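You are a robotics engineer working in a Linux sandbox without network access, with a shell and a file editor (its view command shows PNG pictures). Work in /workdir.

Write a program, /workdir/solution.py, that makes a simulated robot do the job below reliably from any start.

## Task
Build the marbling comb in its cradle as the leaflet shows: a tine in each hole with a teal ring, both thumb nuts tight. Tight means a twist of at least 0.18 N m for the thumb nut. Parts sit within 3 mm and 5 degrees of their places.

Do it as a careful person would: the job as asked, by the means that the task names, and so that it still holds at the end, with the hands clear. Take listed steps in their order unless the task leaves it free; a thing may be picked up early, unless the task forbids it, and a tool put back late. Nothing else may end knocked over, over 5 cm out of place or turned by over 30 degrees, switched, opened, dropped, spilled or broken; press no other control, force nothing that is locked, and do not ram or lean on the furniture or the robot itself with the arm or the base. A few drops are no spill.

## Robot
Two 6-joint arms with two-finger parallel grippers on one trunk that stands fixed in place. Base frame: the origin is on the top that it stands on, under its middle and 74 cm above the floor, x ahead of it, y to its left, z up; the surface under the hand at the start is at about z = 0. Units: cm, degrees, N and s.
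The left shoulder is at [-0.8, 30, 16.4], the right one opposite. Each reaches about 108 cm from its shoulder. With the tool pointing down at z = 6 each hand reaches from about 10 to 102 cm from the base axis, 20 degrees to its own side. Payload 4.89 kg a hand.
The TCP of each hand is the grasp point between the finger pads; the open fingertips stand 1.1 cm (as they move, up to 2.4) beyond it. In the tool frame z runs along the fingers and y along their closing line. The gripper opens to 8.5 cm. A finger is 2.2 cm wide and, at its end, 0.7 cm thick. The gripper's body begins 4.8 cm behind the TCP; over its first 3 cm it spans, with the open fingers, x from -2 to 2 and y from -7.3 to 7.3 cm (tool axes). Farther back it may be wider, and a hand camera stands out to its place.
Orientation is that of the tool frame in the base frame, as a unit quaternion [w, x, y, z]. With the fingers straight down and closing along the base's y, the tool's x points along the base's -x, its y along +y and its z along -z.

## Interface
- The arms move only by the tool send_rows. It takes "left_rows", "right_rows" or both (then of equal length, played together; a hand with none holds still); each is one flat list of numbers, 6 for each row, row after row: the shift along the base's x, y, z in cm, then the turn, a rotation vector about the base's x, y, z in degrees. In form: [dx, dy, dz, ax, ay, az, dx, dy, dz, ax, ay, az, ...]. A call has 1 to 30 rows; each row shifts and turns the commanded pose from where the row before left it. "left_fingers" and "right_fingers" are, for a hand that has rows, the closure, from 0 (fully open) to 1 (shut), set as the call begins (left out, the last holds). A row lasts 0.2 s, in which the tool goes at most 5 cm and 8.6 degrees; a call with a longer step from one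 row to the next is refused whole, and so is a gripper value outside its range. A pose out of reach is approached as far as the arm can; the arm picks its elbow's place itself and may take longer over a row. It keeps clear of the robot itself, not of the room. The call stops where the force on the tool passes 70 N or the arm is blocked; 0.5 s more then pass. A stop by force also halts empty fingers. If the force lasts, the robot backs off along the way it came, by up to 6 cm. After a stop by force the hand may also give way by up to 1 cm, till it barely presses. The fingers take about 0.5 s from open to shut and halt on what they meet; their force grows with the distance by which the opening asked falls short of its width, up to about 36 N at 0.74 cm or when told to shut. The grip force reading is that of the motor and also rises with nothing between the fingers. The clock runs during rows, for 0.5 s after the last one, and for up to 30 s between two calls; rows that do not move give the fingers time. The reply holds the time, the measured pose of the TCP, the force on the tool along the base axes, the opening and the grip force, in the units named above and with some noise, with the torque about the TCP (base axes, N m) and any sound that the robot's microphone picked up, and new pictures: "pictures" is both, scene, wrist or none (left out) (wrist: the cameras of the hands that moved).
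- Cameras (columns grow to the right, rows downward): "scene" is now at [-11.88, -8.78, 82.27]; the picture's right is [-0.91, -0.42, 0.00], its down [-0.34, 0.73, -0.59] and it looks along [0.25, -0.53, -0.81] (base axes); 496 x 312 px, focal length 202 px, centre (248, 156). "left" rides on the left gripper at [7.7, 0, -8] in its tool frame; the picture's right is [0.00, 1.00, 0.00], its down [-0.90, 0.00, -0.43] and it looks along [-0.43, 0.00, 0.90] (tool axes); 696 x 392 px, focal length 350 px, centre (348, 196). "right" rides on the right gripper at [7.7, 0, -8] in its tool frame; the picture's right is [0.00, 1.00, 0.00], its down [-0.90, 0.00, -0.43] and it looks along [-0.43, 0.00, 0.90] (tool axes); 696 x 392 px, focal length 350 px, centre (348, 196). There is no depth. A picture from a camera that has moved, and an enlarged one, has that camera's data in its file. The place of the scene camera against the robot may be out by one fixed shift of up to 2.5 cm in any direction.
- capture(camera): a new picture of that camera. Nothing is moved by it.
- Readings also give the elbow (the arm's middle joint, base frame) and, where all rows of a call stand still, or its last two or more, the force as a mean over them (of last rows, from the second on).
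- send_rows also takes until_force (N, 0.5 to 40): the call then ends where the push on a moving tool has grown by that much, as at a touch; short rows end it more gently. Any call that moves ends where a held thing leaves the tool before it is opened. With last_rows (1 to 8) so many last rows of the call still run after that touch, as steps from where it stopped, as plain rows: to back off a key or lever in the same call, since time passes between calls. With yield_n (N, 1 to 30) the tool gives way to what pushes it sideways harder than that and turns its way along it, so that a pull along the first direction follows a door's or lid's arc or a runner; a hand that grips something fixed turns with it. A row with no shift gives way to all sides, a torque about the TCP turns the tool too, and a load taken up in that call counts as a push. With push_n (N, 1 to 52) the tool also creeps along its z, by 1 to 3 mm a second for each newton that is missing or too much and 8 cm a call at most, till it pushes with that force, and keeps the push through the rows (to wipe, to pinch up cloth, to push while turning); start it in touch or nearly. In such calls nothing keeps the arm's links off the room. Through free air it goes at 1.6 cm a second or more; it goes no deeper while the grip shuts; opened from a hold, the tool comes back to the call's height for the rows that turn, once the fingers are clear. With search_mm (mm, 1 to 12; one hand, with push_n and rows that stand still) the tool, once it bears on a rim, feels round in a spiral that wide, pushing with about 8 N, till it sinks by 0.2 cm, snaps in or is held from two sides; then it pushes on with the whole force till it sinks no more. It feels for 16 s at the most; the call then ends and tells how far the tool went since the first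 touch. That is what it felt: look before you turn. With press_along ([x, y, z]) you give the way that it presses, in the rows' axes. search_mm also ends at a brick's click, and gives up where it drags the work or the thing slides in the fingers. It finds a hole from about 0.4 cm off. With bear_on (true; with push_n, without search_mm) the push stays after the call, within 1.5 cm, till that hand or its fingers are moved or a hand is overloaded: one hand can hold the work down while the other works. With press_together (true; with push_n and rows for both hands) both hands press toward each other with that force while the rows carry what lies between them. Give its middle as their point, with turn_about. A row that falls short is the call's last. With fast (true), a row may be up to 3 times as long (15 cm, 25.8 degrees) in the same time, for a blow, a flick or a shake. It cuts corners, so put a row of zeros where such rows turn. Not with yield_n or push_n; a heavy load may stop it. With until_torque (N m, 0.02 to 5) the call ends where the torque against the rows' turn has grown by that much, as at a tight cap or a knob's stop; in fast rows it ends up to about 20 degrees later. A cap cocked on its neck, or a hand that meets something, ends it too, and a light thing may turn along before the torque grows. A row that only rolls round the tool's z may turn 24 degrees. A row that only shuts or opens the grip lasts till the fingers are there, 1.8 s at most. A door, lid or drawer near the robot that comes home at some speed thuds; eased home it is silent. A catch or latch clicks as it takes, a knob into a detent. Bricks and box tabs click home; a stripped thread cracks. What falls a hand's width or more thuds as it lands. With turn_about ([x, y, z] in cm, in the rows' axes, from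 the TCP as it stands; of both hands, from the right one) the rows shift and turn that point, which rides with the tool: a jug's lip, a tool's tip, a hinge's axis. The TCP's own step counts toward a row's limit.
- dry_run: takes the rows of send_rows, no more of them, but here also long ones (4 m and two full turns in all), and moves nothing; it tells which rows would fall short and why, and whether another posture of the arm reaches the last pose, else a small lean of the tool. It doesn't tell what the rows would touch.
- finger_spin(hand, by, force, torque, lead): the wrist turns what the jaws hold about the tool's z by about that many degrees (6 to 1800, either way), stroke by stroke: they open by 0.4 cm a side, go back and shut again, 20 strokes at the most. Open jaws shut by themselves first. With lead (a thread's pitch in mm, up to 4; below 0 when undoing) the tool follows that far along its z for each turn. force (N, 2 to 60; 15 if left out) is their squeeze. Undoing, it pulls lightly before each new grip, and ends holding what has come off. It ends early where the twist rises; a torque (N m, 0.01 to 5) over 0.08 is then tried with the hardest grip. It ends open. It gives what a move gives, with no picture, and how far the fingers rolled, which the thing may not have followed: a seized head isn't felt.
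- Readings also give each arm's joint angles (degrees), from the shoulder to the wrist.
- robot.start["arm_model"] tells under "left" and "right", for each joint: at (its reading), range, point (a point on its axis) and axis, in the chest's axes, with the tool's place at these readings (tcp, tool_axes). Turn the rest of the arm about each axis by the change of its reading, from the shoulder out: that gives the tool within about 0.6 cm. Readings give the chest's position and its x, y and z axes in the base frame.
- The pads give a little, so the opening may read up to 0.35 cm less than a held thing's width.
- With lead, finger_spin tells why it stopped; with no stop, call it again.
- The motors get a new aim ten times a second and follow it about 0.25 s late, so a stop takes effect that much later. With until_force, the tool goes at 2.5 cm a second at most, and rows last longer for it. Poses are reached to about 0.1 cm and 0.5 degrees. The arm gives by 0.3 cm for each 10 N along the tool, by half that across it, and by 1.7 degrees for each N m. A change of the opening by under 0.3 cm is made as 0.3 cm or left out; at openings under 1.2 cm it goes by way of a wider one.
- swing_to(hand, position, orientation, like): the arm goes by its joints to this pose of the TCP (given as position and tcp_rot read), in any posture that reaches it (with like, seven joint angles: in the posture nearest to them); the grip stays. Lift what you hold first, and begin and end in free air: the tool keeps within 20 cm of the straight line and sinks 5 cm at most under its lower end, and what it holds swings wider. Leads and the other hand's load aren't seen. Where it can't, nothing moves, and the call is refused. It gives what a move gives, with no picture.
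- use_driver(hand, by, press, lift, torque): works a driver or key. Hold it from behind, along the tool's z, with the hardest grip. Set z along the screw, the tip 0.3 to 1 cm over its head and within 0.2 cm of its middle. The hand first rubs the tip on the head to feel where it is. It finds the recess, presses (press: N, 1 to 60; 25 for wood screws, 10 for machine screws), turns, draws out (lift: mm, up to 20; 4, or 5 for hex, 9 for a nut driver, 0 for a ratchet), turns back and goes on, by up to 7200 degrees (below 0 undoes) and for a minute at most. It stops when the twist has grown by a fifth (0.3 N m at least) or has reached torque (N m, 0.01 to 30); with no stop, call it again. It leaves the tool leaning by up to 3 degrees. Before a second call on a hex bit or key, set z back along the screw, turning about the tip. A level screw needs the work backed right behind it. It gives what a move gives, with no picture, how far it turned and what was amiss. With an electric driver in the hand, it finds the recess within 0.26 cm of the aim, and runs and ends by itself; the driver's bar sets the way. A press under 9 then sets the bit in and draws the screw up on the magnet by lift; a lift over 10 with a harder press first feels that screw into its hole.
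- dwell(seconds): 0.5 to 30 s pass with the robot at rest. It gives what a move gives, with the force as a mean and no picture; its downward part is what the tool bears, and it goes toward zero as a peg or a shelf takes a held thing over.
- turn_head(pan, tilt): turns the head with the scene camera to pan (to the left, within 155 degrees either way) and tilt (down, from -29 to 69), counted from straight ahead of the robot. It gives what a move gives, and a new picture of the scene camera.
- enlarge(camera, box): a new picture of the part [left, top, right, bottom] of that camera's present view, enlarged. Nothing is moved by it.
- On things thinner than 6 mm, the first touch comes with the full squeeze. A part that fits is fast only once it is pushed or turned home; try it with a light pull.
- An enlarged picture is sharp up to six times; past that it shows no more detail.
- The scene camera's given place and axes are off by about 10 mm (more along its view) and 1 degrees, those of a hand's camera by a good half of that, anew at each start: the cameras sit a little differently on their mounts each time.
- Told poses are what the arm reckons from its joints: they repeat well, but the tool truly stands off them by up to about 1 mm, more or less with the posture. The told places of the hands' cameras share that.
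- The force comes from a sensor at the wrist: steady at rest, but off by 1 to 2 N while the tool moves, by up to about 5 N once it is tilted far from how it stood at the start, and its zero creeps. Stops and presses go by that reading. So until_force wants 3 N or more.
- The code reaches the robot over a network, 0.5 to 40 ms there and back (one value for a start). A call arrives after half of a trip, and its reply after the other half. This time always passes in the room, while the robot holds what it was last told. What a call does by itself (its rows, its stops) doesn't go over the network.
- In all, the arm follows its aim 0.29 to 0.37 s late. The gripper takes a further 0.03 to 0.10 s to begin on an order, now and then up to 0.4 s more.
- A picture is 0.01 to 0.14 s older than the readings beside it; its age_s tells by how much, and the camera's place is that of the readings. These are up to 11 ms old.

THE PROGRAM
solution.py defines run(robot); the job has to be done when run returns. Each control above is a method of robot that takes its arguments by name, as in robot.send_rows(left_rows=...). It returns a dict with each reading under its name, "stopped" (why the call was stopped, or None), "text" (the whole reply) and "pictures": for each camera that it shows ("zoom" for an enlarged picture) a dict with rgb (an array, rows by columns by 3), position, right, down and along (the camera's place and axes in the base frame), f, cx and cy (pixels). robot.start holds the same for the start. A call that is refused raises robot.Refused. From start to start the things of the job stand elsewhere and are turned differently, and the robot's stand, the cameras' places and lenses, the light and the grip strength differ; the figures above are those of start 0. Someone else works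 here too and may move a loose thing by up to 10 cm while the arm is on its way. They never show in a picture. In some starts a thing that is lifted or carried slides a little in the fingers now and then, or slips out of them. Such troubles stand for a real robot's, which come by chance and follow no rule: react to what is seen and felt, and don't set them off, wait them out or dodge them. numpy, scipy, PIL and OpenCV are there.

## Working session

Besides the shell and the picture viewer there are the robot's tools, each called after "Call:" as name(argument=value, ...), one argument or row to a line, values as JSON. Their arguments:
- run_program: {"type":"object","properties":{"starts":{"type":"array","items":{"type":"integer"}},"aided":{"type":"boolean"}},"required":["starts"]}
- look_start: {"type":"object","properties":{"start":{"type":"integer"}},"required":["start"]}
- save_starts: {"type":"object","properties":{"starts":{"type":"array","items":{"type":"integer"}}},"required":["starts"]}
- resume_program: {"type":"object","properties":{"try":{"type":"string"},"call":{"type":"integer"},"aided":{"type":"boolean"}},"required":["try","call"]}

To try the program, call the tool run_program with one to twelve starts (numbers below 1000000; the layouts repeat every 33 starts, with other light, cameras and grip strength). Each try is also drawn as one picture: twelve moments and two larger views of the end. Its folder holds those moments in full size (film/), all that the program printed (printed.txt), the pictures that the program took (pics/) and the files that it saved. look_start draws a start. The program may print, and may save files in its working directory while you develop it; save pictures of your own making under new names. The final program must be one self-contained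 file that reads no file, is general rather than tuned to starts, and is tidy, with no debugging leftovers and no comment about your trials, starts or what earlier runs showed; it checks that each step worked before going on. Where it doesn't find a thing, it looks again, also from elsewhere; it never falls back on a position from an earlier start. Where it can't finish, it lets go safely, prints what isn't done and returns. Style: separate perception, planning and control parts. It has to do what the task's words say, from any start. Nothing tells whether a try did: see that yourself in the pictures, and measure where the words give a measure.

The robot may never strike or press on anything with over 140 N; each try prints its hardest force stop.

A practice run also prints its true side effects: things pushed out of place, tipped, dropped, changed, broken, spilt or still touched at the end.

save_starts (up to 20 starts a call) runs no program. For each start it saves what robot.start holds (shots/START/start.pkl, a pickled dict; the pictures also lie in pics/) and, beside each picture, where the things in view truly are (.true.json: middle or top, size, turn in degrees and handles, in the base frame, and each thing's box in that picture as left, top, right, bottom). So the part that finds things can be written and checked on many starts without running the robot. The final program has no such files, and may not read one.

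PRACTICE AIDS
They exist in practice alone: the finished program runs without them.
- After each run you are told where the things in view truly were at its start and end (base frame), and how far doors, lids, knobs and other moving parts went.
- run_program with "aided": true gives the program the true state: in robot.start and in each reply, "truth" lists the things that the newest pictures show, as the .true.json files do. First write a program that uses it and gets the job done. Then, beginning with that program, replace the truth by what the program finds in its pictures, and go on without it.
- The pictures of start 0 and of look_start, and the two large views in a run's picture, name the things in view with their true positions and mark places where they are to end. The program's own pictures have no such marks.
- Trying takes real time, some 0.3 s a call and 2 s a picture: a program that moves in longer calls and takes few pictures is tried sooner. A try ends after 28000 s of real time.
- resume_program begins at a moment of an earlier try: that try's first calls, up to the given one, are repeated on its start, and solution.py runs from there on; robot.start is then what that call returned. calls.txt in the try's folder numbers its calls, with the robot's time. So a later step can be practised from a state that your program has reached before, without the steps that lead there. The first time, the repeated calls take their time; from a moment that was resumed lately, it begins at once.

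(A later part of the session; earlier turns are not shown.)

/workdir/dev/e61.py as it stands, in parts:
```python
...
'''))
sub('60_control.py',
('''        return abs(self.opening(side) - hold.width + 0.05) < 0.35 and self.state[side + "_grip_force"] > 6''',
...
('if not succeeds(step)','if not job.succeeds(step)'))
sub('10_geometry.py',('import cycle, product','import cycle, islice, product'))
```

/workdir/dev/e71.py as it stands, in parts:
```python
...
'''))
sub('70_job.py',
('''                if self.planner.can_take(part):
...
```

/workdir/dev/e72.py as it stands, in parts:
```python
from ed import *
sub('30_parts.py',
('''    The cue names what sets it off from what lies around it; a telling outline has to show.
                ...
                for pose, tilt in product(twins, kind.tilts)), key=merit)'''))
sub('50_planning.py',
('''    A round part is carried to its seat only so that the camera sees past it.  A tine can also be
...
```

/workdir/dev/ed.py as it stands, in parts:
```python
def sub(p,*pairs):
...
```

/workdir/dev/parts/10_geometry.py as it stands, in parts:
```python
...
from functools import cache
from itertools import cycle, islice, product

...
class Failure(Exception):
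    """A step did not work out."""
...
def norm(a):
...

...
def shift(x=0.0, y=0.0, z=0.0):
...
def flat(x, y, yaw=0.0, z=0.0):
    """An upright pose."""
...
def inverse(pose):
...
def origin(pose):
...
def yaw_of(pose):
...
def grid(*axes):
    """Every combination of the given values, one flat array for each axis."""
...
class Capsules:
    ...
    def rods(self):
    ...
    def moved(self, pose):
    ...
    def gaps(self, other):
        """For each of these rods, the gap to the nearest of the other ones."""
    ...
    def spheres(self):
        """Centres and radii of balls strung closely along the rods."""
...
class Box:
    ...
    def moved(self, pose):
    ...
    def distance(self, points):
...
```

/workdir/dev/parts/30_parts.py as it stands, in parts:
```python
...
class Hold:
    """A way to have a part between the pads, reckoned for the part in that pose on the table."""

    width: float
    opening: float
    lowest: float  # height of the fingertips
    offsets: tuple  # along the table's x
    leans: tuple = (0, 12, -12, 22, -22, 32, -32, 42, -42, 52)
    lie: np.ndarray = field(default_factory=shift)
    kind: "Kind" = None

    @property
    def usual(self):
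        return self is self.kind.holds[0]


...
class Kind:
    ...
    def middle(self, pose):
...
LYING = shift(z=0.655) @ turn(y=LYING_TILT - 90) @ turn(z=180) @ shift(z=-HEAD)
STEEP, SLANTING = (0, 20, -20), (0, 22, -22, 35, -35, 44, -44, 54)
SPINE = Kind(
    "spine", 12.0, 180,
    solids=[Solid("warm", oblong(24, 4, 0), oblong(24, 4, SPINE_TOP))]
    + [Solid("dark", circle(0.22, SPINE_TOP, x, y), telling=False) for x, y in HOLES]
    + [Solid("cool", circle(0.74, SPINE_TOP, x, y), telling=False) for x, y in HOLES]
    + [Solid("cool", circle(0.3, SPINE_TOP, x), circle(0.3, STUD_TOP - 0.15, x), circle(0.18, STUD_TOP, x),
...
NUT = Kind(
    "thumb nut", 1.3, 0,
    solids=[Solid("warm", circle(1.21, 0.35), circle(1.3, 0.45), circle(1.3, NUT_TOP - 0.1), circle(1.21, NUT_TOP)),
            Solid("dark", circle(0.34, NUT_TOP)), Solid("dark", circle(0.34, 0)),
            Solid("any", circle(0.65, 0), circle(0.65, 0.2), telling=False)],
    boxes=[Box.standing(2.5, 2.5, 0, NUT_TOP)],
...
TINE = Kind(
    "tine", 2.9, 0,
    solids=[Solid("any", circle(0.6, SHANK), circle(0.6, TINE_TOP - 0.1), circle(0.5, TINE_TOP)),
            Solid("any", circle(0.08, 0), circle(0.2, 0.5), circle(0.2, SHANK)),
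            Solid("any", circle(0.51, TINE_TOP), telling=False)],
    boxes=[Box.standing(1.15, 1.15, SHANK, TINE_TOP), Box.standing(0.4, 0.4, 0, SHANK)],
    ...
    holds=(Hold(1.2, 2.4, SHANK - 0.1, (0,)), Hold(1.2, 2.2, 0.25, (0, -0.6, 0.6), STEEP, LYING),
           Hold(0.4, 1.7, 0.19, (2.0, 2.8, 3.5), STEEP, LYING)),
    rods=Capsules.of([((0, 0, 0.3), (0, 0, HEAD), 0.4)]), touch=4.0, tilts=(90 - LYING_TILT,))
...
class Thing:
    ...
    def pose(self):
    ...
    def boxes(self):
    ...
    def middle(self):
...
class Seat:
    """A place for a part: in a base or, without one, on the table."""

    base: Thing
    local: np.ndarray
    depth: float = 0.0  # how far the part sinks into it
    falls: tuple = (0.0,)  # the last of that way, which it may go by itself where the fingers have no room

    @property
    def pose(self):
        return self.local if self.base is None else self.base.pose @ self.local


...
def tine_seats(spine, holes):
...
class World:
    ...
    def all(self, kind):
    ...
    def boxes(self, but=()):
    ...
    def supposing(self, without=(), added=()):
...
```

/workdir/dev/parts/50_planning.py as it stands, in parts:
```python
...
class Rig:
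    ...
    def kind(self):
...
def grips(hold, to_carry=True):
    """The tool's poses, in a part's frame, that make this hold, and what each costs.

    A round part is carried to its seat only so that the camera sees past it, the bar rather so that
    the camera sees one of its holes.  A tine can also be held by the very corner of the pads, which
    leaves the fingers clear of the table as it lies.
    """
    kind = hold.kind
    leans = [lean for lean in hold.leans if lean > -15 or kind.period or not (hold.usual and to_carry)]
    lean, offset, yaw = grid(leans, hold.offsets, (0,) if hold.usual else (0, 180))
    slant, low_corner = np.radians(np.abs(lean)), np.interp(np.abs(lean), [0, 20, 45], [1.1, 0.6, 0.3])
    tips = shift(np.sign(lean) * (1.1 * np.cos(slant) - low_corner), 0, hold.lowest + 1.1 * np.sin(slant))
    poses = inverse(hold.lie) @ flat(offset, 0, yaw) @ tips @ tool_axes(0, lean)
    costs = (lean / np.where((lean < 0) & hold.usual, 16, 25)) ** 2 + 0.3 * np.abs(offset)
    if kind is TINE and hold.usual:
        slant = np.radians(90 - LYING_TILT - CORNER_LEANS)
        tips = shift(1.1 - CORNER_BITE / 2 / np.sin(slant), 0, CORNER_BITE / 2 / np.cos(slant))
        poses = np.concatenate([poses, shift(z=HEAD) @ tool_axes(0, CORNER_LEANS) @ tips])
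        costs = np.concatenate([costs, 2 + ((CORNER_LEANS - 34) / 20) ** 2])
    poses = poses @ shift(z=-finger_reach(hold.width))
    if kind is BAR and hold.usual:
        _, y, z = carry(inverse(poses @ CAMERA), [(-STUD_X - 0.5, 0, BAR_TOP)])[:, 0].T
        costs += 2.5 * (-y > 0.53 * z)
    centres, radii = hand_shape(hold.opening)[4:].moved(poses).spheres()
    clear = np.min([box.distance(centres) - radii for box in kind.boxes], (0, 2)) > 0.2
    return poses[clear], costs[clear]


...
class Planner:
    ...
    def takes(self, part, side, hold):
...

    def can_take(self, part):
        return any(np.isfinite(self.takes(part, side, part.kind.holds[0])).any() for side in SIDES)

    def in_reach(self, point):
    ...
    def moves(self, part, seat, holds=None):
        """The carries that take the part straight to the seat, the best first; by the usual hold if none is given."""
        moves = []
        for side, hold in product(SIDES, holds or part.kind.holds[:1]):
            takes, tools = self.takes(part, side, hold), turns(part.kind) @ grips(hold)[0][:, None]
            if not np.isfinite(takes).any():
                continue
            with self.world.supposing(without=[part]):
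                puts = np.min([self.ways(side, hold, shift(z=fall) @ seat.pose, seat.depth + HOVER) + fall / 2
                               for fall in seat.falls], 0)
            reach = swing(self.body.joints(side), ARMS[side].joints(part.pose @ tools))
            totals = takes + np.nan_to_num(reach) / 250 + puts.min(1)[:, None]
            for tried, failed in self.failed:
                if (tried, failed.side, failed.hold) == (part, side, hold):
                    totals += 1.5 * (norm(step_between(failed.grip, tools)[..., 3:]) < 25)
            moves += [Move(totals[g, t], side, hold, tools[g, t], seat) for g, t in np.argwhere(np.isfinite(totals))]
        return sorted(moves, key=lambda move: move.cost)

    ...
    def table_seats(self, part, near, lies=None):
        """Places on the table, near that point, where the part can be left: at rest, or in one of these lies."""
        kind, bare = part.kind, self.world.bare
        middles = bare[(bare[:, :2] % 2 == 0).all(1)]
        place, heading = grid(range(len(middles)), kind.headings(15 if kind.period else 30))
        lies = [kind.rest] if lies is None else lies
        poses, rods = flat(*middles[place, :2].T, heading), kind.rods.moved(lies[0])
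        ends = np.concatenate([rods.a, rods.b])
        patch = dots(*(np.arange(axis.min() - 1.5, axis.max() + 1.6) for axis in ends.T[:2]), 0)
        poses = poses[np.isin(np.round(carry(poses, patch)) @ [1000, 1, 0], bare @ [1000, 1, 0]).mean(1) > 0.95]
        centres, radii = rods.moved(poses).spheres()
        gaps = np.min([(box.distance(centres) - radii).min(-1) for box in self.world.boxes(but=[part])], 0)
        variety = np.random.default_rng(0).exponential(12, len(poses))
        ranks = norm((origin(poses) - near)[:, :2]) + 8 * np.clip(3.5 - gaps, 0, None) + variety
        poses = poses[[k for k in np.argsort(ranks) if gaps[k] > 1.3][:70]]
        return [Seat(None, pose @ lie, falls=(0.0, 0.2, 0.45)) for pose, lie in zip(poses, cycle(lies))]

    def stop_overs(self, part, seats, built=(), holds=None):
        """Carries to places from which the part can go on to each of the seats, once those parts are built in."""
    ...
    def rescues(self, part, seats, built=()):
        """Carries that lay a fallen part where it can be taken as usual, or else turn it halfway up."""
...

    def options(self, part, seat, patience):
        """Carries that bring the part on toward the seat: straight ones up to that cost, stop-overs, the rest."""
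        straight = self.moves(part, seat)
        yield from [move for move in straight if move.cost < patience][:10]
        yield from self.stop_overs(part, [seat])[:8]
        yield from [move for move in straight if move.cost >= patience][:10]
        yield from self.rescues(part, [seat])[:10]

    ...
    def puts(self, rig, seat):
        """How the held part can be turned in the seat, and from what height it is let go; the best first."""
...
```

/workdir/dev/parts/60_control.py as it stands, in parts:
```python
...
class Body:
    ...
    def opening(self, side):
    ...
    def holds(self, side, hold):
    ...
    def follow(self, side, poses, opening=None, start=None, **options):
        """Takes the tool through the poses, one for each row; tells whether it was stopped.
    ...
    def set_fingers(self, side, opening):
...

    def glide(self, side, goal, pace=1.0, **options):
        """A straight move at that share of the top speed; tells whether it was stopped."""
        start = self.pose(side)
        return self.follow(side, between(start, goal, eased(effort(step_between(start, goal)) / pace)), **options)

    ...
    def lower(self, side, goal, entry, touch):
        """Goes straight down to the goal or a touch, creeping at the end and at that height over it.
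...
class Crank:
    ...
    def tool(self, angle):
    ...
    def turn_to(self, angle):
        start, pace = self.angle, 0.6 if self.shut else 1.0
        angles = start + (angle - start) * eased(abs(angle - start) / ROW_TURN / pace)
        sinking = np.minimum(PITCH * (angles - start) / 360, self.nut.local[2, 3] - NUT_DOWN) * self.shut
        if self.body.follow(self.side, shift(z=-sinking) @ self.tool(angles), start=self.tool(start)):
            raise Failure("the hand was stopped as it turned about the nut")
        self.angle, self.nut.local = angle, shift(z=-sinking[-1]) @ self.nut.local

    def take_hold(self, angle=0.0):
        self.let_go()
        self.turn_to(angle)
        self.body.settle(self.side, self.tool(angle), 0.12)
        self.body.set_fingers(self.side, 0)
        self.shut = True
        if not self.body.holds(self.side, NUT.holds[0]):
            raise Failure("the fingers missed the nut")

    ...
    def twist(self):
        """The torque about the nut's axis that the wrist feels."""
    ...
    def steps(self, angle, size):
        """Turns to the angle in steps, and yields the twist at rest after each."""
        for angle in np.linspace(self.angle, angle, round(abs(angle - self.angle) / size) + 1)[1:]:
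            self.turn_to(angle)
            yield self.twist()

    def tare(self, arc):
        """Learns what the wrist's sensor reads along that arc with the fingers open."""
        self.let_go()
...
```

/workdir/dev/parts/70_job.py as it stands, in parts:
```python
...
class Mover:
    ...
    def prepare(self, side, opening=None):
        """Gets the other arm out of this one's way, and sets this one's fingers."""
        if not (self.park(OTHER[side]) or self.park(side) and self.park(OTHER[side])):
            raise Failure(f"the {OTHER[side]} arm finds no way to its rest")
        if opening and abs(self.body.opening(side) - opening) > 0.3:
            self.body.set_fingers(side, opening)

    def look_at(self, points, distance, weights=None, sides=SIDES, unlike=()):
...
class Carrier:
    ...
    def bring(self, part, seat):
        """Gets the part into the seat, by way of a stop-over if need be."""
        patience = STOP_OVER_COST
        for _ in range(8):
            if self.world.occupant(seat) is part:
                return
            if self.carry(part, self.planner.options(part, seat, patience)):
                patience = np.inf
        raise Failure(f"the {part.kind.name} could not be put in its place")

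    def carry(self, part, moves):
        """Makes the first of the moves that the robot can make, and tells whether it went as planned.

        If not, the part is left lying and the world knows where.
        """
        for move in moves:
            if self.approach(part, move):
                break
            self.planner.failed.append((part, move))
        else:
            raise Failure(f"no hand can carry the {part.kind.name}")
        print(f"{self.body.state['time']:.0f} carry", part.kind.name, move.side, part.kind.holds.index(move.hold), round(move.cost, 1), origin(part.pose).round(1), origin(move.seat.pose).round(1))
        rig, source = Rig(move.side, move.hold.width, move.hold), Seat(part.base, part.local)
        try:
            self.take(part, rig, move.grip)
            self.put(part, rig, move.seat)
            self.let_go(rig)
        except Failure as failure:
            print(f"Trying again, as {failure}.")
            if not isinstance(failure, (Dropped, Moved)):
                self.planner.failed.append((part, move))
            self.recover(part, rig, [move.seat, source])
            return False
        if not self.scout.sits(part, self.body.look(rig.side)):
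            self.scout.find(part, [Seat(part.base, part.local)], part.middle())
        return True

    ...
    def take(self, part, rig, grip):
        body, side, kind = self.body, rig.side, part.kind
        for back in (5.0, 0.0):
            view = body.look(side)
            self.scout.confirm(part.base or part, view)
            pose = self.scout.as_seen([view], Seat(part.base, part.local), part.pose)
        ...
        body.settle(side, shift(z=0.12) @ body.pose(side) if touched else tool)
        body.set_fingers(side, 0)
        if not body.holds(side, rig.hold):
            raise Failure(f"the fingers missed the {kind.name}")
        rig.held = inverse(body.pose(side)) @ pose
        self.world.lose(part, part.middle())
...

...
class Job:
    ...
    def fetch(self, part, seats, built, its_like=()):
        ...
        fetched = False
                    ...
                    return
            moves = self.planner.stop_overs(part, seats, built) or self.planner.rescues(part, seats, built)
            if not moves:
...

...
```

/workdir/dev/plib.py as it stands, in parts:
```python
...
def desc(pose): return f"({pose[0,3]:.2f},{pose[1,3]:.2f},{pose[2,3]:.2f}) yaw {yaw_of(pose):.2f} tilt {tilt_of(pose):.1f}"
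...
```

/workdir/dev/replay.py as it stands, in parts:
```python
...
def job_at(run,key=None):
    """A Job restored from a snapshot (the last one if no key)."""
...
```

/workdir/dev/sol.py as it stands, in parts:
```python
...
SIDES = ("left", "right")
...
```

```bash
cd /workdir/dev; cat parts/40_perception.py | sed -n 1,310p
```

```text
# =============================================================================
# Perception
# =============================================================================

# Paints as log(red / green) and log(blue / green) against the grey of the table, and their spreads.
PAINTS = {"wood": (0.24, -0.46, 0.14, 0.2), "walnut": (0.38, -0.22, 0.16, 0.14), "brass": (0.22, -1.0, 0.24, 0.34),
          "teal": (-0.8, -0.03, 0.4, 0.2), "blue": (-0.55, 0.36, 0.28, 0.18), "grey": (0.0, 0.0, 0.13, 0.17),
          "steel": (0.0, 0.0, 0.2, 0.25)}
LEAST_STEP = {"warm": 0.16, "cool": 0.16, "dark": 0.16, "light": 0.14, "paper": 0.08, "any": 0.08}
SIGHT = 90.0  # things are looked for up to this far from the camera
ON_TABLE = np.array([3.0, 3.0, 1e-3, 1e-3, 1e-3, 30.0])  # how far a fit may move a thing, for each freedom
UNCALIBRATED = np.array([3.0, 3.0, 0.7, 1.0, 1.0, 30.0])
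ANY_WAY = np.array([1.0, 1.0, 1.0, 5.0, 5.0, 5.0])
NEARLY_KNOWN = np.array([0.2, 0.2, 0.15, 0.4, 0.4, 0.5])
AS_GRIPPED = np.array([0.12, 0.1, 0.015, 1.2, 1.2, 0.6])
SLID = np.array([0.5, 0.1, 0.3, 1.2, 6.0, 0.6])
PADS = (0, 0, 1.7)  # where the pads bear on a part, in the tool frame
MOUNT_ERROR = np.array([0.5, 0.5, 0.5, 0.6, 0.6, 0.6])
WANTED = {LEAFLET: 1, CRADLE: 1, SPINE: 1, HOLDER: 2, BAR: 1, NUT: 2}
LEAST_WORTH = 0.09


class View:
    """One picture, with the place of its camera and the pieces of the robot that stand before it."""

    def __init__(self, side, picture, mount, fingers, links, whole=None):
        axes = Rotation.from_matrix(np.stack([picture[key] for key in ("right", "down", "along")], 1))
        self.told = frame(axes.as_matrix(), np.array(picture["position"], float))
        self.focal, self.centre = picture["f"], np.array([picture["cx"], picture["cy"]]) - 0.5
        self.side, self.mount, self.fingers, self.links = side, mount, fingers, links
        self.colours = cv2.GaussianBlur(picture["rgb"].astype(np.float32), (0, 0), 0.7)
        logs = np.log(self.colours + 10)
        self.size = np.array(logs.shape[1::-1])
        light, tint = logs.mean(-1), logs[..., ::2] - logs[..., 1:2]
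        if whole is None:
            grey = (norm(tint) < 0.2) & (light > np.quantile(light, 0.3))
            self.table = (np.median(light[grey]), np.median(tint[grey], 0)) if grey.any() else (light.mean(), 0)
        else:
            self.table = whole.table
        self.light, self.tint = light - self.table[0], tint - self.table[1]

    @property
    def pose(self):
        return self.told @ twist(self.mount)

    def project(self, points, mount=None):
        camera = self.pose if mount is None else self.told @ twist(mount)
        local = (points - origin(camera)) @ camera[:3, :3]
        return local[..., :2] / np.maximum(local[..., 2:], 0.1) * self.focal + self.centre

    def ground(self, pixels, z):
        """The points at height z that these pixels look at."""
        rays = vec(*np.moveaxis((pixels - self.centre) / self.focal, -1, 0), 1) @ self.pose[:3, :3].T
        return origin(self.pose) + rays * ((z - self.pose[2, 3]) / np.minimum(rays[..., 2], -1e-3))[..., None]

    def scale(self, points):
        """Pixels for each cm at these points."""
        return self.focal / np.maximum((points - origin(self.pose)) @ self.pose[:3, 2], 1)

    def sees(self, points, boxes=()):
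        eye, pixels = origin(self.pose), self.project(points)
        seen = ((pixels > 3) & (pixels < self.size - 4)).all(-1)
        seen[seen] = ~hidden(eye, points[seen], self.fingers + list(boxes), self.links)
        return seen

    def sample(self, image, pixels):
        flat_pixels = pixels.reshape(-1, 2)
        x, y = (np.clip(flat_pixels[:, k], 0, self.size[k] - 1) for k in (0, 1))
        return map_coordinates(image, [y, x], order=1).reshape(pixels.shape[:-1])

    def stands_out(self, operation, width):
        """How much lighter, or darker, than their surroundings the spots and lines under that width are."""
        size = int(width * self.focal / self.pose[2, 3] / 2) * 2 + 1
        return cv2.morphologyEx(self.light, operation, cv2.getStructuringElement(cv2.MORPH_ELLIPSE, (size, size)))

    def paint(self, name):
        """For each pixel, how like that paint it is, from 0 to 1."""
        if name == "slate":
            return self.paint("grey") * np.clip((-0.25 - self.light) / 0.25, 0, 1)
        if name == "gleam":
            lighter = np.minimum(self.stands_out(cv2.MORPH_TOPHAT, 2.0), self.light + 0.1)
            return self.paint("steel") * np.clip(lighter / 0.14 - 0.3, 0, 1)
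        if name == "wire":
            thin = self.stands_out(cv2.MORPH_TOPHAT, 0.7) + self.stands_out(cv2.MORPH_BLACKHAT, 0.7)
            return self.paint("steel") * np.clip(thin / 0.14 - 0.4, 0, 1)
        if name == "ink":
            return np.clip((-0.25 - self.light) / 0.3, 0, 1)
        red, blue, red_spread, blue_spread = PAINTS[name]
        off = ((self.tint[..., 0] - red) / red_spread) ** 2 + ((self.tint[..., 1] - blue) / blue_spread) ** 2
        return np.exp(-0.25 * off ** 2)

    def cue(self, name):
        """Pictures in which a solid with that cue is higher than its surroundings."""
        warmth = self.tint[..., 0] - self.tint[..., 1]
        return {"warm": [warmth], "cool": [-warmth], "dark": [-self.light], "light": [self.light],
                "paper": [self.light + warmth], "any": [self.light, 0.7 * warmth]}[name]


def hidden(eye, points, boxes, links):
    """Whether a box or a link of the robot lies between the eye and each point."""
    near = points + 0.2 * unit(eye - points)
    behind = (segment_distance(eye[..., None, :], near[..., None, :], links.a, links.b) < links.radius).any(-1)
    for box in boxes:
        behind |= box.blocks(eye, near)
    return behind


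@dataclass
class Trace:
    """Points on the outlines of a thing, and where a picture shows an edge for them."""

    view: View
    points: np.ndarray
    normals: np.ndarray
    pixels: np.ndarray
    found: np.ndarray
    telling: np.ndarray
    in_view: float

    def misfit(self, pose, mount=None):
        return dot(self.view.project(carry(pose, self.points), mount) - self.pixels, self.normals)

    def agrees(self, pose):
        allowed = np.maximum(1.3, 0.06 * self.view.scale(carry(pose, self.points)))
        return self.found & (np.abs(self.misfit(pose)) < allowed)

    def shown(self, pose):
        """The share of the telling outlines in view that the picture bears out; ends count as much as sides."""
        agrees = self.agrees(pose)
        lengthwise = unit(np.diff(self.view.project(carry(pose, [(0, 0, 0), (1, 0, 0)])), axis=0))
        ends = np.abs(dot(self.normals, lengthwise)) > 0.7
        groups = [agrees[self.telling & these] for these in (ends, ~ends)]
        weights = [min(len(group), 8) for group in groups]
        return sum(group.mean() * w for group, w in zip(groups, weights) if w) / max(sum(weights), 1)


def outline(view, solid, pose):
    """Points along a solid's outline, in its own frame, with the outward direction in the picture."""
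    pixels = view.project(carry(pose, solid.corners))
    hull = cv2.convexHull(pixels.astype(np.float32), returnPoints=False).ravel()
    ends = np.roll(hull, -1)
    sides = pixels[ends] - pixels[hull]
    way = np.concatenate([[0], np.cumsum(norm(sides))])
    count = int(np.clip(way[-1] / 5, 8, 160))
    along = (np.arange(count) + 0.5) / count * way[-1]
    side = np.clip(np.searchsorted(way, along) - 1, 0, len(hull) - 1)
    part = ((along - way[side]) / (norm(sides)[side] + 1e-9))[:, None]
    points = solid.corners[hull[side]] * (1 - part) + solid.corners[ends[side]] * part
    normals = unit(sides[side][:, ::-1] * [1, -1])
    return points, normals * np.sign(dot(normals, pixels[hull[side]] - pixels[hull].mean(0)))[:, None]


def find_edges(view, cue, pixels, normals, reach):
    """For each pixel the clearest edge of that cue along its normal, within reach pixels."""
    offsets = np.arange(-np.ceil(reach) - 4, np.ceil(reach) + 4.1, 0.5)
    lines = pixels[:, None] + offsets[:, None] * normals[:, None]
    lines = lines + np.array([-1.5, 0, 1.5])[:, None, None, None] * (normals[:, ::-1] * [1, -1])[:, None]

    def falls(images):
        return np.stack([-8 * gaussian_filter1d(view.sample(image, lines).mean(0), 1.6, order=1, mode="nearest")
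                         for image in images], -1)

    def best_peak(curves, around, width):
        near = (offsets[1:-1] - around) / width
        peaks = (curves[:, 1:-1] >= curves[:, :-2]) & (curves[:, 1:-1] > curves[:, 2:]) & (np.abs(near) <= 1)
        liking = peaks * np.clip(curves[:, 1:-1], 0, None) * np.exp(-near ** 2)
        best = liking.argmax(1) + 1
        before, at, after = (curves[np.arange(len(best)), best + k] for k in (-1, 0, 1))
        exact = offsets[best] + 0.25 * (before - after) / np.minimum(before - 2 * at + after, -1e-6)
        return exact, at * (liking.max(1) > 0)

    steps = falls(view.cue(cue))
    rough, step = best_peak(norm(steps) if cue == "any" else steps[..., 0], 0, reach)
    exact, contrast = best_peak(norm(falls(np.moveaxis(view.colours, -1, 0))), rough[:, None], 2.5)
    found = step > LEAST_STEP[cue]
    return pixels + (found * np.where(contrast > 0, exact, rough))[:, None] * normals, found


def trace(view, kind, pose, error, boxes=(), solids=None):
    """Looks for a thing's outlines within error cm of where the pose puts them."""
    edge_on = abs(unit(origin(view.pose) - kind.middle(pose)) @ pose[:3, 2]) < 0.2
    solids = [solid for solid in solids or kind.solids if solid.telling or (
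        np.ptp(solid.corners, axis=0).max() > 1.6 * error and tilt_of(pose) >= solid.from_tilt
        and not (solid.flat and edge_on))]
    outlines = [outline(view, solid, pose) for solid in solids]
    points, normals = (np.concatenate(column) for column in zip(*outlines))
    owner = np.repeat(np.arange(len(solids)), [len(line[0]) for line in outlines])
    cues, telling = (np.array([getattr(solid, key) for solid in solids])[owner] for key in ("cue", "telling"))
    places = carry(pose, points)
    own = [Box(pose @ box.pose, box.half * (1 if kind.period else [0.85, 0.85, 1]) - 0.1) for box in kind.boxes]
    seen = view.sees(places, own + list(boxes))
    reach = max(2.5, error * np.median(view.scale(places)))
    pixels, found = view.project(places), np.zeros(len(points), bool)
    for cue in set(cues[seen]):
        these = seen & (cues == cue)
        pixels[these], found[these] = find_edges(view, cue, pixels[these], normals[these], reach)
    in_view = seen[telling].mean() if telling.any() else seen.mean()
    return Trace(view, points[seen], normals[seen], pixels[seen], found[seen], telling[seen], in_view)


@dataclass
class Fit:
    kind: Kind
    pose: np.ndarray
    shown: float  # share of the outlines in view that the pictures bear out
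    in_view: float
    traces: list

    @property
    def worth(self):
        """How much this fit speaks for the thing being there."""
        return (self.shown - self.kind.chance) * self.in_view ** 2 if self.in_view > 0.4 else 0.0


def fit(views, kind, guess, error, freedom=ON_TABLE, boxes=(), pivot=None, solids=None):
    """Moves a thing's pose till its outlines lie on the pictures' edges.

    The freedoms are those of the pivot, a frame in the thing's own; if none is given, a level one at its middle.
    """
    pivot = inverse(guess) @ shift(*kind.middle(guess)) if pivot is None else pivot
    if not kind.period and abs((guess @ pivot)[:3, 2] @ guess[:3, 2]) > 0.99:
        freedom = freedom * [1, 1, 1, 1, 1, 1e-3]

    def posed(x):
        return guess @ pivot @ twist(x * freedom) @ inverse(pivot)

    x = np.zeros(6)
    for reach in np.geomspace(error, min(error, 0.12), 5):
        traces = [trace(view, kind, posed(x), reach, boxes, solids) for view in views]
        noise = [max(0.5, 0.25 * reach * view.scale(origin(guess))) for view in views]

        def misfits(x):
            pose = posed(x)
            return np.concatenate([t.misfit(pose)[t.found] / n for t, n in zip(traces, noise)])

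        x = robust_solve(misfits, x)[0]
    pose = posed(x)
    traces = [trace(view, kind, pose, min(error, 0.12), boxes, solids) for view in views]
    weights = [t.telling.sum() + 1e-6 for t in traces]
    shown = np.average([t.shown(pose) for t in traces], weights=weights)
    return Fit(kind, pose, shown, max(t.in_view for t in traces), traces)


def robust_solve(misfits, x):
    """Least squares that discounts outliers; each unknown is expected within 1 of 0. Also gives the covariance."""
    for _ in range(4):
        now = misfits(x)
        slopes = np.stack([(misfits(x + 1e-4 * axis) - now) / 1e-4 for axis in np.eye(len(x))], 1)
        weighted = slopes.T / (1 + (now / 2) ** 2) ** 2 / 4
        spread = np.linalg.inv(weighted @ slopes + np.eye(len(x)))
        x = x - spread @ (weighted @ now + x)
    return x, spread


class Painting:
    """Where a picture has the paints of a kind of thing that lies at about that height."""

    def __init__(self, view, kind, boxes, z=0.0):
        self.view, self.kind, self.z, self.anchor = view, kind, z, kind.marks[0].points[0]
        self.step = 0.15 if kind is TINE else min(1.0, kind.size / 3)
        columns, rows = (np.arange(2, size, 4) for size in view.size)
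        self.pixels = np.stack(grid(columns, rows), -1).astype(float)
        places = view.ground(self.pixels, z + self.anchor[2] + 0.5)
        seen = view.sees(places, boxes) & (norm(places - origin(view.pose)) < SIGHT)
        seen = cv2.resize(seen.reshape(len(columns), -1).T.astype(np.uint8), tuple(view.size.tolist()),
                          interpolation=cv2.INTER_NEAREST) > 0
        seen[[0, -1]] = seen[:, [0, -1]] = False
        blur = 0.25 * self.step * view.focal / view.pose[2, 3]
        paints = {name: np.where(seen, cv2.GaussianBlur(view.paint(name), (0, 0), blur), np.nan)
                  for name in {marks.paint for marks in kind.marks}}
        self.images = [paints[marks.paint] for marks in kind.marks]

    def shares(self, frames):
        """How much each set of marks has its paint, if the thing lies on each of these frames."""
        for image, marks in zip(self.images, self.kind.marks):
            at = np.clip(self.view.project(carry(frames, marks.points)) + 0.5, 0, self.view.size - 1).astype(int)
            values, least = image[at[..., 1], at[..., 0]], 0.75 * len(marks.points) if marks.weight > 0 else 1
            yield np.nansum(values, -1) / np.maximum(np.isfinite(values).sum(-1), least)

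    def scores(self, frames):
        return sum(marks.weight * share for marks, share in zip(self.kind.marks, self.shares(frames)))

    def proposals(self, count=4, wanted=lambda seeds: slice(None)):
        """Rough poses of the thing at rest, each with its score."""
        kind, step, z = self.kind, self.step, self.z + self.anchor[2]
        painted = self.pixels[self.images[0][tuple(self.pixels.T[::-1].astype(int))] > 0.3]
        seeds = vec(*(np.unique(np.round(self.view.ground(painted, z)[:, :2] / step), axis=0) * step).T, z)
        seeds = seeds[wanted(seeds)]
        turned = turn(z=kind.headings(3.0 if kind is TINE else np.clip(70 / kind.size, 5, 10))) @ shift(*-self.anchor)
        scores, poses = np.array([self.scores(frame(way[:3, :3], seeds + origin(way))) for way in turned]), []
        while len(poses) < count and scores.max(initial=0) > 0.4:
            way, seed = np.unravel_index(scores.argmax(), scores.shape)
            poses.append((shift(*seeds[seed]) @ turned[way] @ kind.rest, scores[way, seed]))
            scores[:, norm(seeds - seeds[seed]) < np.clip(kind.size / 2, 2.5, 6)] = 0
        return poses


def match_paints(paintings, guess, spread):
    """The pose near the guess that best suits the paints in all the pictures; spread is as for a fit's freedom."""
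    kind, chance = paintings[0].kind, np.random.default_rng(0)
    pivot = shift(*kind.middle(guess))
    steps = chance.normal(size=(3000, 6)) * spread
    for _ in range(6):
        frames = pivot @ twist(steps) @ inverse(pivot) @ guess @ inverse(kind.rest)
        best = steps[np.argsort(-sum(painting.scores(frames) for painting in paintings))[:20]]
        steps = best[chance.integers(len(best), size=600)] + chance.normal(size=(600, 6)) * 0.5 * best.std(0)
    return pivot @ twist(np.median(best, 0)) @ inverse(pivot) @ guess
```

```bash
cd /workdir/dev; cat parts/45_stock.py parts/46_checks.py parts/47_locate.py
```

```text
def spot(view, kind, freedom=ON_TABLE):
    """Fits of the things of that kind that a picture shows standing on the table."""
    error = np.clip(kind.size / 5, 0.6, 1.2 + kind.size / 30)
    fits = [fit([view], kind, guess, error, freedom) for guess, _ in Painting(view, kind, ()).proposals()]
    return sorted([f for f in fits if f.worth > 0], key=lambda f: -f.worth)


def same_place(kind, one, other, distance):
    turned = (yaw_of(one) - yaw_of(other) + kind.period / 2) % kind.period - kind.period / 2 if kind.period else 0
    axis = [(0, 0, 0), kind.middle(np.eye(4))]
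    return norm(carry(one, axis) - carry(other, axis)).max() < distance and abs(turned) < 4 * distance


def in_conflict(kind, pose, view, things):
    """Whether what a picture shows at that pose lies in one of the things, or is drawn on the leaflet."""
    middle = kind.middle(pose)
    return any(box.distance(middle) < 0.3 or (thing.kind is LEAFLET and box.blocks(origin(view.pose), middle))
               for thing in things for box in thing.boxes())


class Stock:
    """Gathers what a number of pictures show into one list of things, and finds the cameras' mounts from them."""

    def __init__(self):
        self.views, self.sightings, self.evidence = [], {kind: [] for kind in WANTED}, {}

    def add(self, view):
        self.views.append(view)
        for kind, sightings in self.sightings.items():
            sightings += spot(view, kind, UNCALIBRATED)

    def is_new(self, sighting):
        """Whether it shows none of the things so far; close to its like, that takes a picture that shows both."""
        kind, view = sighting.kind, sighting.traces[0].view
        return not in_conflict(kind, sighting.pose, view, self.evidence) and all(
            any(f is not sighting and f.traces[0].view is view for f in fits) for thing, fits in self.evidence.items()
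            if thing.kind is kind and same_place(kind, thing.pose, sighting.pose, 6))

    def things(self):
        """For each kind as many things as are wanted, the best attested ones."""
        self.evidence = {}
        for kind, count in WANTED.items():
            for _ in range(count):
                free = [f for f in self.sightings[kind] if self.is_new(f)]
                groups = [[f] + [g for g in free if g is not f and same_place(kind, f.pose, g.pose, 2.8)]
                          for f in sorted(free, key=lambda f: -f.worth)]
                best = max(groups, key=lambda group: sum(f.worth for f in group), default=[])
                if sum(f.worth for f in best) > LEAST_WORTH:
                    pose = best[0].pose
                    self.evidence[Thing(kind, flat(*origin(pose)[:2], yaw_of(pose) * (kind.period > 0)))] = best
        return list(self.evidence)

    def hints(self):
        """Points of things that are still wanted and that some picture hints at."""
        lacking = [kind for kind, count in WANTED.items() if sum(t.kind is kind for t in self.evidence) < count]
        hints = [(f.worth, carry(f.pose, kind.marks[0].points)) for kind in lacking for f in self.sightings[kind]
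                 if self.is_new(f)]
        return [points for _, points in sorted(hints, key=lambda hint: -hint[0])]

    def bare_table(self):
        """Points among the job's things, 1 cm apart, at which the pictures show nothing else."""
        boxes = [thing.boxes()[0] for thing in self.evidence if thing.kind is not LEAFLET]
        corners = np.concatenate([carry(box.pose, oblong(*2 * box.half[:2], 0))[:, :2] for box in boxes])
        cells = dots(*(np.arange(np.floor(axis.min()) - 3, axis.max() + 4) for axis in corners.T), 0)
        sides = ConvexHull(corners).equations
        cells = cells[(cells[:, :2] @ sides[:, :2].T + sides[:, 2]).max(1) < 3]
        bare = np.min([box.distance(cells) for box in boxes], 0) < 1.5
        for view in self.views:
            table = view.paint("grey") * (np.abs(view.light) < 0.35)
            bare |= view.sees(cells) & (view.sample(table, view.project(cells)) > 0.5)
        return cells[bare]

    def calibrate(self, mounts):
        """Adjusts the mounts and the things till all sightings agree; gives each hand's remaining doubt in cm."""
        things = [thing for thing in self.evidence if thing.kind is not LEAFLET]
        starts = [thing.pose for thing in things]
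        seen = [(k, f.traces[0], SIDES.index(f.traces[0].view.side), turn(z=180 * np.round(
            (yaw_of(f.pose) - yaw_of(thing.pose)) / 180) if thing.kind.period else yaw_of(f.pose)))
                for k, thing in enumerate(things) for f in self.evidence[thing]]

        def unpack(x):
            moves = x[12:].reshape(-1, 3) * ON_TABLE[[0, 1, 5]] * [[1, 1, t.kind.period > 0] for t in things]
            return x[:12].reshape(2, 6) * MOUNT_ERROR, starts @ flat(*moves.T)

        x = np.zeros(12 + 3 * len(things))
        for noise in (8.0, 2.5, 0.7):
            def misfits(x):
                offsets, poses = unpack(x)
                return np.concatenate([t.misfit(poses[k] @ turned, offsets[side])[t.found] / noise
                                       for k, t, side, turned in seen])

            x, spread = robust_solve(misfits, x)
        offsets, poses = unpack(x)
        for side, offset in zip(SIDES, offsets):
            mounts[side][:] = offset
        for thing, pose in zip(things, poses):
            thing.put(pose)
        return dict(zip(SIDES, norm((np.sqrt(np.diag(spread))[:12].reshape(2, 6) * MOUNT_ERROR)[:, :3])))


def ringed_holes(view, spine):
    """The holes that have a teal ring, or None if the picture does not tell for every hole."""
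    rings = np.array([carry(spine.pose, circle(0.52, SPINE_TOP, x, y, 12)) for x, y in HOLES])
    seen = view.sees(rings)
    teal = (view.sample(view.paint("teal"), view.project(rings)) * seen).sum(1) / np.maximum(seen.sum(1), 1)
    if (seen.mean(1) < 0.5).any() or (np.abs(teal - 0.3) < 0.1).any():
        return None
    return [hole for hole, share in zip(HOLES, teal) if share > 0.3]


def shows_tine(view, pose, boxes):
    """Whether a tine's bare metal head shows where that pose puts it; None if the place is out of sight."""
    inside = np.concatenate([circle(0.3, z, count=8) for z in (SHANK + 0.3, TINE_TOP)])
    if view.sees(carry(pose, inside), boxes).mean() < 0.7:
        return None
    head = fit([view], TINE, pose, 0.25, np.array([0.12, 0.12, 0.1, 0.5, 0.5, 1e-3]), boxes, shift(), TINE.solids[:1])
    pixels = view.project(carry(head.pose, inside))
    grey, light = view.sample(view.paint("grey"), pixels).mean(), view.sample(view.light, pixels).mean()
    print("   tine?", round(head.shown, 2), round(grey, 2), round(light, 2))
    return grey > 0.6 and head.shown + min(abs(light), 0.3) > 0.6


def fit_held(view, kind, tool, held):
    """Where a held part sits in the fingers: about as before, or else slid and swivelled between the pads."""
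    across = unit(held[1, :3] * [1, 1, 0])
    pivot = frame(np.stack([np.cross(across, UP), across, UP], 1), carry(inverse(held), [PADS])[0])

    def attempt(slip, error, freedom):
        found = fit([view], kind, tool @ held @ pivot @ slip @ inverse(pivot), error, freedom, pivot=pivot)
        if kind in (TINE, BAR):  # one stretch of them looks like another, but for the tine's tip and the bar's holes
            x, y, z = np.abs(found.traces[0].points.T)
            landmark = found.traces[0].agrees(found.pose)[z < 0.4 if kind is TINE else (x > 9.5) & (y < 1)]
            found.shown *= 0.7 + 0.3 * landmark.sum() / max(len(landmark), 1)
        return found

    for aslant in {TINE: (0, 3, -3), NUT: (0,)}.get(kind, ()):
        snug = attempt(turn(x=aslant), 0.25, AS_GRIPPED)
        change = step_between(tool @ held @ pivot @ turn(x=aslant), snug.pose @ pivot)
        if snug.shown > 0.8 and norm(change[:3]) < 0.3 and norm(change[3:]) < 3.5:
            return snug
    best = attempt(np.eye(4), 0.8 if kind.period else 0.3, SLID)
    if best.shown < 0.8:
        x, z, swivel = grid((-0.5, 0, 0.5), (-0.4, 0.2) if kind.period else (0,), (-16, -10, -4, 4, 10, 16))
        fits = [best] + [attempt(slip, 0.4, SLID) for slip in shift(x, 0, z) @ turn(y=swivel)]
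        best = max(fits, key=lambda f: (f.shown + 0.08 * (f is fits[0])) * min(f.in_view, fits[0].in_view))
    return best

def leads(view, kind, things):
    """Rough poses, each with its score, at which a picture may show a thing: on the table or on top of another."""
    boxes = [box for thing in things for box in thing.boxes()]
    found = Painting(view, kind, boxes).proposals(8)
    for box in [box for box in boxes if 2 < box.half[0] * box.half[1] < 100 and tilt_of(box.pose) < 10]:
        z = box.pose[2, 3] + box.half[2]
        found += Painting(view, kind, boxes, z).proposals(
            2, lambda seeds: box.distance(seeds * [1, 1, 0] + z * UP) < (kind.size if kind.period else 1.0))
    return [(pose, score) for pose, score in found if not in_conflict(kind, pose, view, things)]


def match_tine(views, close_ups, guess, spread, boxes):
    """Fits a loose tine.  Its shank mirrors the room and has no steady outline, so the paints have to vouch for it."""
    paintings = [Painting(view, TINE, boxes, origin(guess @ inverse(LYING))[2]) for view in views]
    pose = match_paints(paintings, guess, spread)
    head, shank, *clutter = np.mean([list(painting.shares(pose @ inverse(LYING))) for painting in paintings], 0)
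    edges = fit(close_ups, TINE, pose, 0.25, spread * [0.4, 0.4, 0.4, 0, 0, 0] + 1e-3, boxes, solids=TINE.solids[:1])
    print("   tine shown", np.round([head, shank, *clutter, edges.shown], 2))
    return replace(edges, pose=edges.pose if edges.shown > 0.7 else pose, shown=min(head, shank) - 0.4 * sum(clutter))


def slide(views, close_ups, kind, guess, boxes):
    """Fits a loose thing that may only have slid and turned on what it lies on."""
    if kind is TINE:
        return match_tine(views, close_ups, guess, np.array([0.6, 0.6, 0, 0, 0, 7]), boxes)
    return fit(close_ups, kind, guess, 0.6, ON_TABLE / 5, boxes)


def refit(view, kind, pose, boxes):
    """A loose thing's pose, if the picture shows it about where that pose puts it."""
    found = slide([view], [view], kind, pose, boxes)
    print("   refit", kind.name, round(found.shown, 2), round(found.in_view, 2), step_between(pose, found.pose).round(2))
    return found.pose if found.shown >= (0.35 if kind is TINE else 0.7) and found.in_view >= 0.25 else None


def tumble(views, close_ups, kind, guess, boxes):
    """Fits of a thing that may lie in any way near the guess."""
    if kind is TINE:
        return [match_tine(views, close_ups, guess, np.array([0.6, 0.6, 0.7, 9, 9, 9]), boxes)]
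    paintings = [Painting(view, kind, boxes, guess[2, 3]) for view in views]
    pose = match_paints(paintings, guess, np.array([0.6, 0.6, 0.7, 4, 4, 4]) * np.repeat([1, kind.period > 0], 3))
    starts = pose @ shift(z=kind.marks[0].points[0, 2] - 0.3) @ kind.tumbles @ shift(*-kind.middle(np.eye(4)))
    error, freedom = min(kind.size / 3, 1.3), ANY_WAY * [1, 1, 1, 3, 3, 3]
    return [fit(close_ups, kind, start, error, freedom, boxes) for start in starts]


def laid_down(kind, pose, tilt):
    """The nearest pose with that tilt in which the thing lies on the table."""
    heading = turn(z=np.degrees(np.arctan2(pose[1, 2], pose[0, 2])))
    spin = yaw_of(inverse(heading @ turn(y=tilt_of(pose))) @ pose) if kind.period else 0.0
    turned = heading @ turn(y=tilt) @ turn(z=spin)
    pose = shift(*kind.middle(pose) - kind.middle(turned)) @ turned
    return shift(z=-kind.lowest(pose)) @ pose


def locate(views, close_ups, kind, guess, boxes):
    """A thing's pose near the guess, if these pictures from several sides agree on one.

    It is taken to lie flat on the table, unless another pose fits far better, or a little and has a prop.
    """
    def merit(found):
        agreeing = np.concatenate([t.agrees(found.pose) for t in found.traces] + [[0]]).mean() * (kind.period > 0)
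        return (found.shown + 0.3 * agreeing) * min(found.in_view / 0.5, 1) * (kind.lowest(found.pose) > -0.5)

    free = max(tumble(views, close_ups, kind, guess, boxes), key=merit)
    twins = free.pose @ kind.boxes[0].pose @ turn(x=[0, 180] if kind.period else [0]) @ inverse(kind.boxes[0].pose)
    laid = max((slide(views, close_ups, kind, laid_down(kind, pose, tilt), boxes)
                for pose, tilt in product(twins, kind.tilts)), key=merit)
    centres, radii = kind.rods.moved(free.pose).spheres()
    propped = min((box.distance(centres) - radii).min() for box in boxes) < 0.3 and (
        abs(tilt_of(free.pose) - tilt_of(laid.pose)) > 5 or kind.lowest(free.pose) > 0.4)
    best = free if merit(free) > merit(laid) + (0.02 if propped else 0.2) else laid
    print("   laid", round(merit(free), 2), round(tilt_of(free.pose)), round(merit(laid), 2), round(tilt_of(laid.pose)), propped, round(best.shown, 2), round(best.in_view, 2))
    if best.shown < kind.chance or best.in_view < 0.4:
        return None
    return shift(z=max(0.0, -kind.lowest(best.pose))) @ best.pose
```

```bash
cd /workdir/dev; cp -r parts parts_bak_043; cat > e73.py <<'EOF'
from ed import *
sub('30_parts.py',
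("""    lie: np.ndarray = field(default_factory=shift)
""","""    lie: np.ndarray = field(default_factory=shift)
    asides: tuple = (0,)  # along the table's y, on which the fingers close
"""),
("Hold(0.4, 1.7, 0.19, (2.0, 2.8, 3.5), STEEP, LYING)),","Hold(0.4, 1.35, 0.19, (2.0, 2.8, 3.5, 4.2), STEEP, LYING, (0, -0.22, 0.22))),"),
("""    falls: tuple = (0.0,)  # the last of that way, which it may go by itself where the fingers have no room
""","""    falls: tuple = (0.0,)  # the last of that way, which it may go by itself where the fingers have no room
    cost: float = 0.0  # of lying so close to other things
"""))
sub('50_planning.py',
("""    lean, offset, yaw = grid(leans, hold.offsets, (0,) if hold.usual else (0, 180))
""","""    lean, offset, aside, yaw = grid(leans, hold.offsets, hold.asides, (0,) if hold.usual else (0, 180))
"""),
("flat(offset, 0, yaw) @ tips","flat(offset, aside, yaw) @ tips"),
("** 2 + 0.3 * np.abs(offset)\n","** 2 + 0.3 * np.abs(offset) + 5 * np.abs(aside)\n"),
("totals = takes + np.nan_to_num(reach) / 250 + puts.min(1)[:, None]","totals = takes + np.nan_to_num(reach) / 250 + puts.min(1)[:, None] + seat.cost"),
("""        variety = np.random.default_rng(0).exponential(12, len(poses))
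        ranks = norm((origin(poses) - near)[:, :2]) + 8 * np.clip(3.5 - gaps, 0, None) + variety
        poses = poses[[k for k in np.argsort(ranks) if gaps[k] > 1.3][:70]]
        return [Seat(None, pose @ lie, falls=(0.0, 0.2, 0.45)) for pose, lie in zip(poses, cycle(lies))]
""","""        costs = np.interp(gaps, [1.3, 3.5, 6.0], [6.0, 1.5, 0.0])
        variety = np.random.default_rng(0).exponential(12, len(poses))
        ranks = norm((origin(poses) - near)[:, :2]) + 4 * costs + variety
        best = [k for k in np.argsort(ranks) if gaps[k] > 1.3][:70]
        return [Seat(None, poses[k] @ lie, 0.0, (0.0, 0.2, 0.45), costs[k]) for k, lie in zip(best, cycle(lies))]
"""),
("""    def options(self, part, seat, patience):
""","""    def blockers(self, part):
        \"\"\"The fewest of the loose things beside a part that have to go before a hand can get at it.\"\"\"
        centres = part.kind.rods.moved(part.pose).spheres()[0]
        near = [thing for thing in self.world.things if thing.kind.holds and thing.base is None
                and thing is not part and min(box.distance(centres).min() for box in thing.boxes()) < 8]
        for things in chain.from_iterable(combinations(near, count) for count in range(4)):
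            with self.world.supposing(without=things):
                if self.can_take(part, part.kind.holds):
                    return things
        return ()

    def options(self, part, seat, patience):
"""),
("""    def can_take(self, part):
        return any(np.isfinite(self.takes(part, side, part.kind.holds[0])).any() for side in SIDES)
""","""    def can_take(self, part, holds=None):
        return any(np.isfinite(self.takes(part, side, hold)).any()
                   for hold, side in product(holds or part.kind.holds[:1], SIDES))
"""))
sub('10_geometry.py',("from itertools import cycle, islice, product","from itertools import chain, combinations, cycle, islice, product"))
sub('60_control.py',
("""        if self.body.follow(self.side, shift(z=-sinking) @ self.tool(angles), start=self.tool(start)):
            raise Failure("the hand was stopped as it turned about the nut")
""","""        try:
            if self.body.follow(self.side, shift(z=-sinking) @ self.tool(angles), start=self.tool(start)):
                raise Failure("the hand was stopped as it turned about the nut")
        except Dropped:  # the nut resists so much that the pads have slid off it
            angle = (90 - yaw_of(self.body.pose(self.side) @ inverse(self.grip))) % 360 - 90
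"""),
("""        self.body.set_fingers(self.side, 0)
        self.shut = True
""","""        self.shut = True
        self.body.set_fingers(self.side, 0)
"""),
('''        """Turns to the angle in steps, and yields the twist at rest after each."""''',
 '''        """Turns to the angle in steps, or till the pads begin to slide off; yields the twist at rest after each."""'''),
("""            yield self.twist()
""","""            yield self.twist()
            if self.shut and not self.body.holds(self.side, NUT.holds[0]):
                return
"""),
("""    def glide(self, side, goal, pace=1.0, **options):
""","""    def open_to(self, side, opening):
        \"\"\"Sets the empty fingers; a small change is made by way of a wider opening, or it would be left out.\"\"\"
        off = abs(self.opening(side) - opening)
        for width in (opening, ) if off > 0.4 else (opening + 1, opening) if off > 0.15 else ():
            self.set_fingers(side, width)

    def glide(self, side, goal, pace=1.0, **options):
"""))
sub('70_job.py',
("""        if opening and abs(self.body.opening(side) - opening) > 0.3:
            self.body.set_fingers(side, opening)
""","""        if opening:
            self.body.open_to(side, opening)
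"""),
("""                return
            if self.carry(part, self.planner.options(part, seat, patience)):
""","""                return
            self.clear_way(part)
            if self.carry(part, self.planner.options(part, seat, patience)):
"""),
("""    def carry(self, part, moves):
""","""    def clear_way(self, part):
        \"\"\"Moves aside the loose things that keep the hands from the part.\"\"\"
        for _ in range(4):
            blockers = self.planner.blockers(part)
            moves = {thing: self.planner.stop_overs(thing, [Seat(None, thing.pose)]) for thing in blockers}
            thing = next((thing for thing in blockers if moves[thing]), None)
            if thing is None:
                return
            self.carry(thing, moves[thing])

    def carry(self, part, moves):
"""),
("""        body.set_fingers(side, 0)
        if not body.holds(side, rig.hold):
            raise Failure(f"the fingers missed the {kind.name}")
""","""        if rig.hold.lowest < 0.2:  # the pads ride up over so low a part, unless they reach right down to the table
            body.lower(side, shift(z=-0.6) @ tool, 0.0, 3.0)
        body.set_fingers(side, 0)
        if not body.holds(side, rig.hold):
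            raise Failure(f"the fingers missed the {kind.name}")
"""),
("""            moves = self.planner.stop_overs(part, seats, built) or""","""            self.carrier.clear_way(part)
            moves = self.planner.stop_overs(part, seats, built) or"""))
EOF
python3 e73.py; sh build.sh; python3 t57.py 044_start330 | tail -14 | head -3; cat > t58.py <<'EOF'
from replay import *
import time
job,extra,keys=job_at('/workdir/runs/'+sys.argv[1]); w,p=job.world,job.planner
for t in w.all(TINE):
    if t.base is None:
        t0=time.time(); b=p.blockers(t); print([(x.kind.name,x.middle().round()) for x in b],time.time()-t0)
        for x in b:
            m=p.stop_overs(x,[Seat(None,x.pose)]); print([(k.side,round(k.cost,1),desc(k.seat.pose)) for k in m[:3]],time.time()-t0)
        m=p.rescues(t,tine_seats(w.all(SPINE)[0],job.holes)[:1]); print([(k.side,round(k.cost,1),desc(k.seat.pose)) for k in m[:3]],time.time()-t0)
EOF
python3 t58.py 044_start330
```

```text
tine (21.39,-53.52,1.40) yaw -89.99 tilt 0.0 spine [ 21.4 -53.5   6.7]
tine (19.59,-44.52,1.40) yaw -89.99 tilt 0.0 spine [ 19.6 -44.5   6.7]
(33.11,-49.85,0.14) yaw 82.85 tilt 83.5 [('l', 0, 0), ('l', 1, 0), ('l', 2, 0), ('r', 0, 0), ('r', 1, 0), ('r', 2, 0)]
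[('handle bar', array([ 30., -52.,   1.]))] 0.7312474250793457
[('left', np.float64(4.0), '(24.00,-24.00,0.00) yaw 0.00 tilt 0.0'), ('left', np.float64(4.3), '(24.00,-24.00,0.00) yaw 0.00 tilt 0.0'), ('left', np.float64(5.0), '(26.00,-24.00,0.00) yaw 165.00 tilt 0.0')] 3.5527093410491943
[] 3.6949946880340576
```

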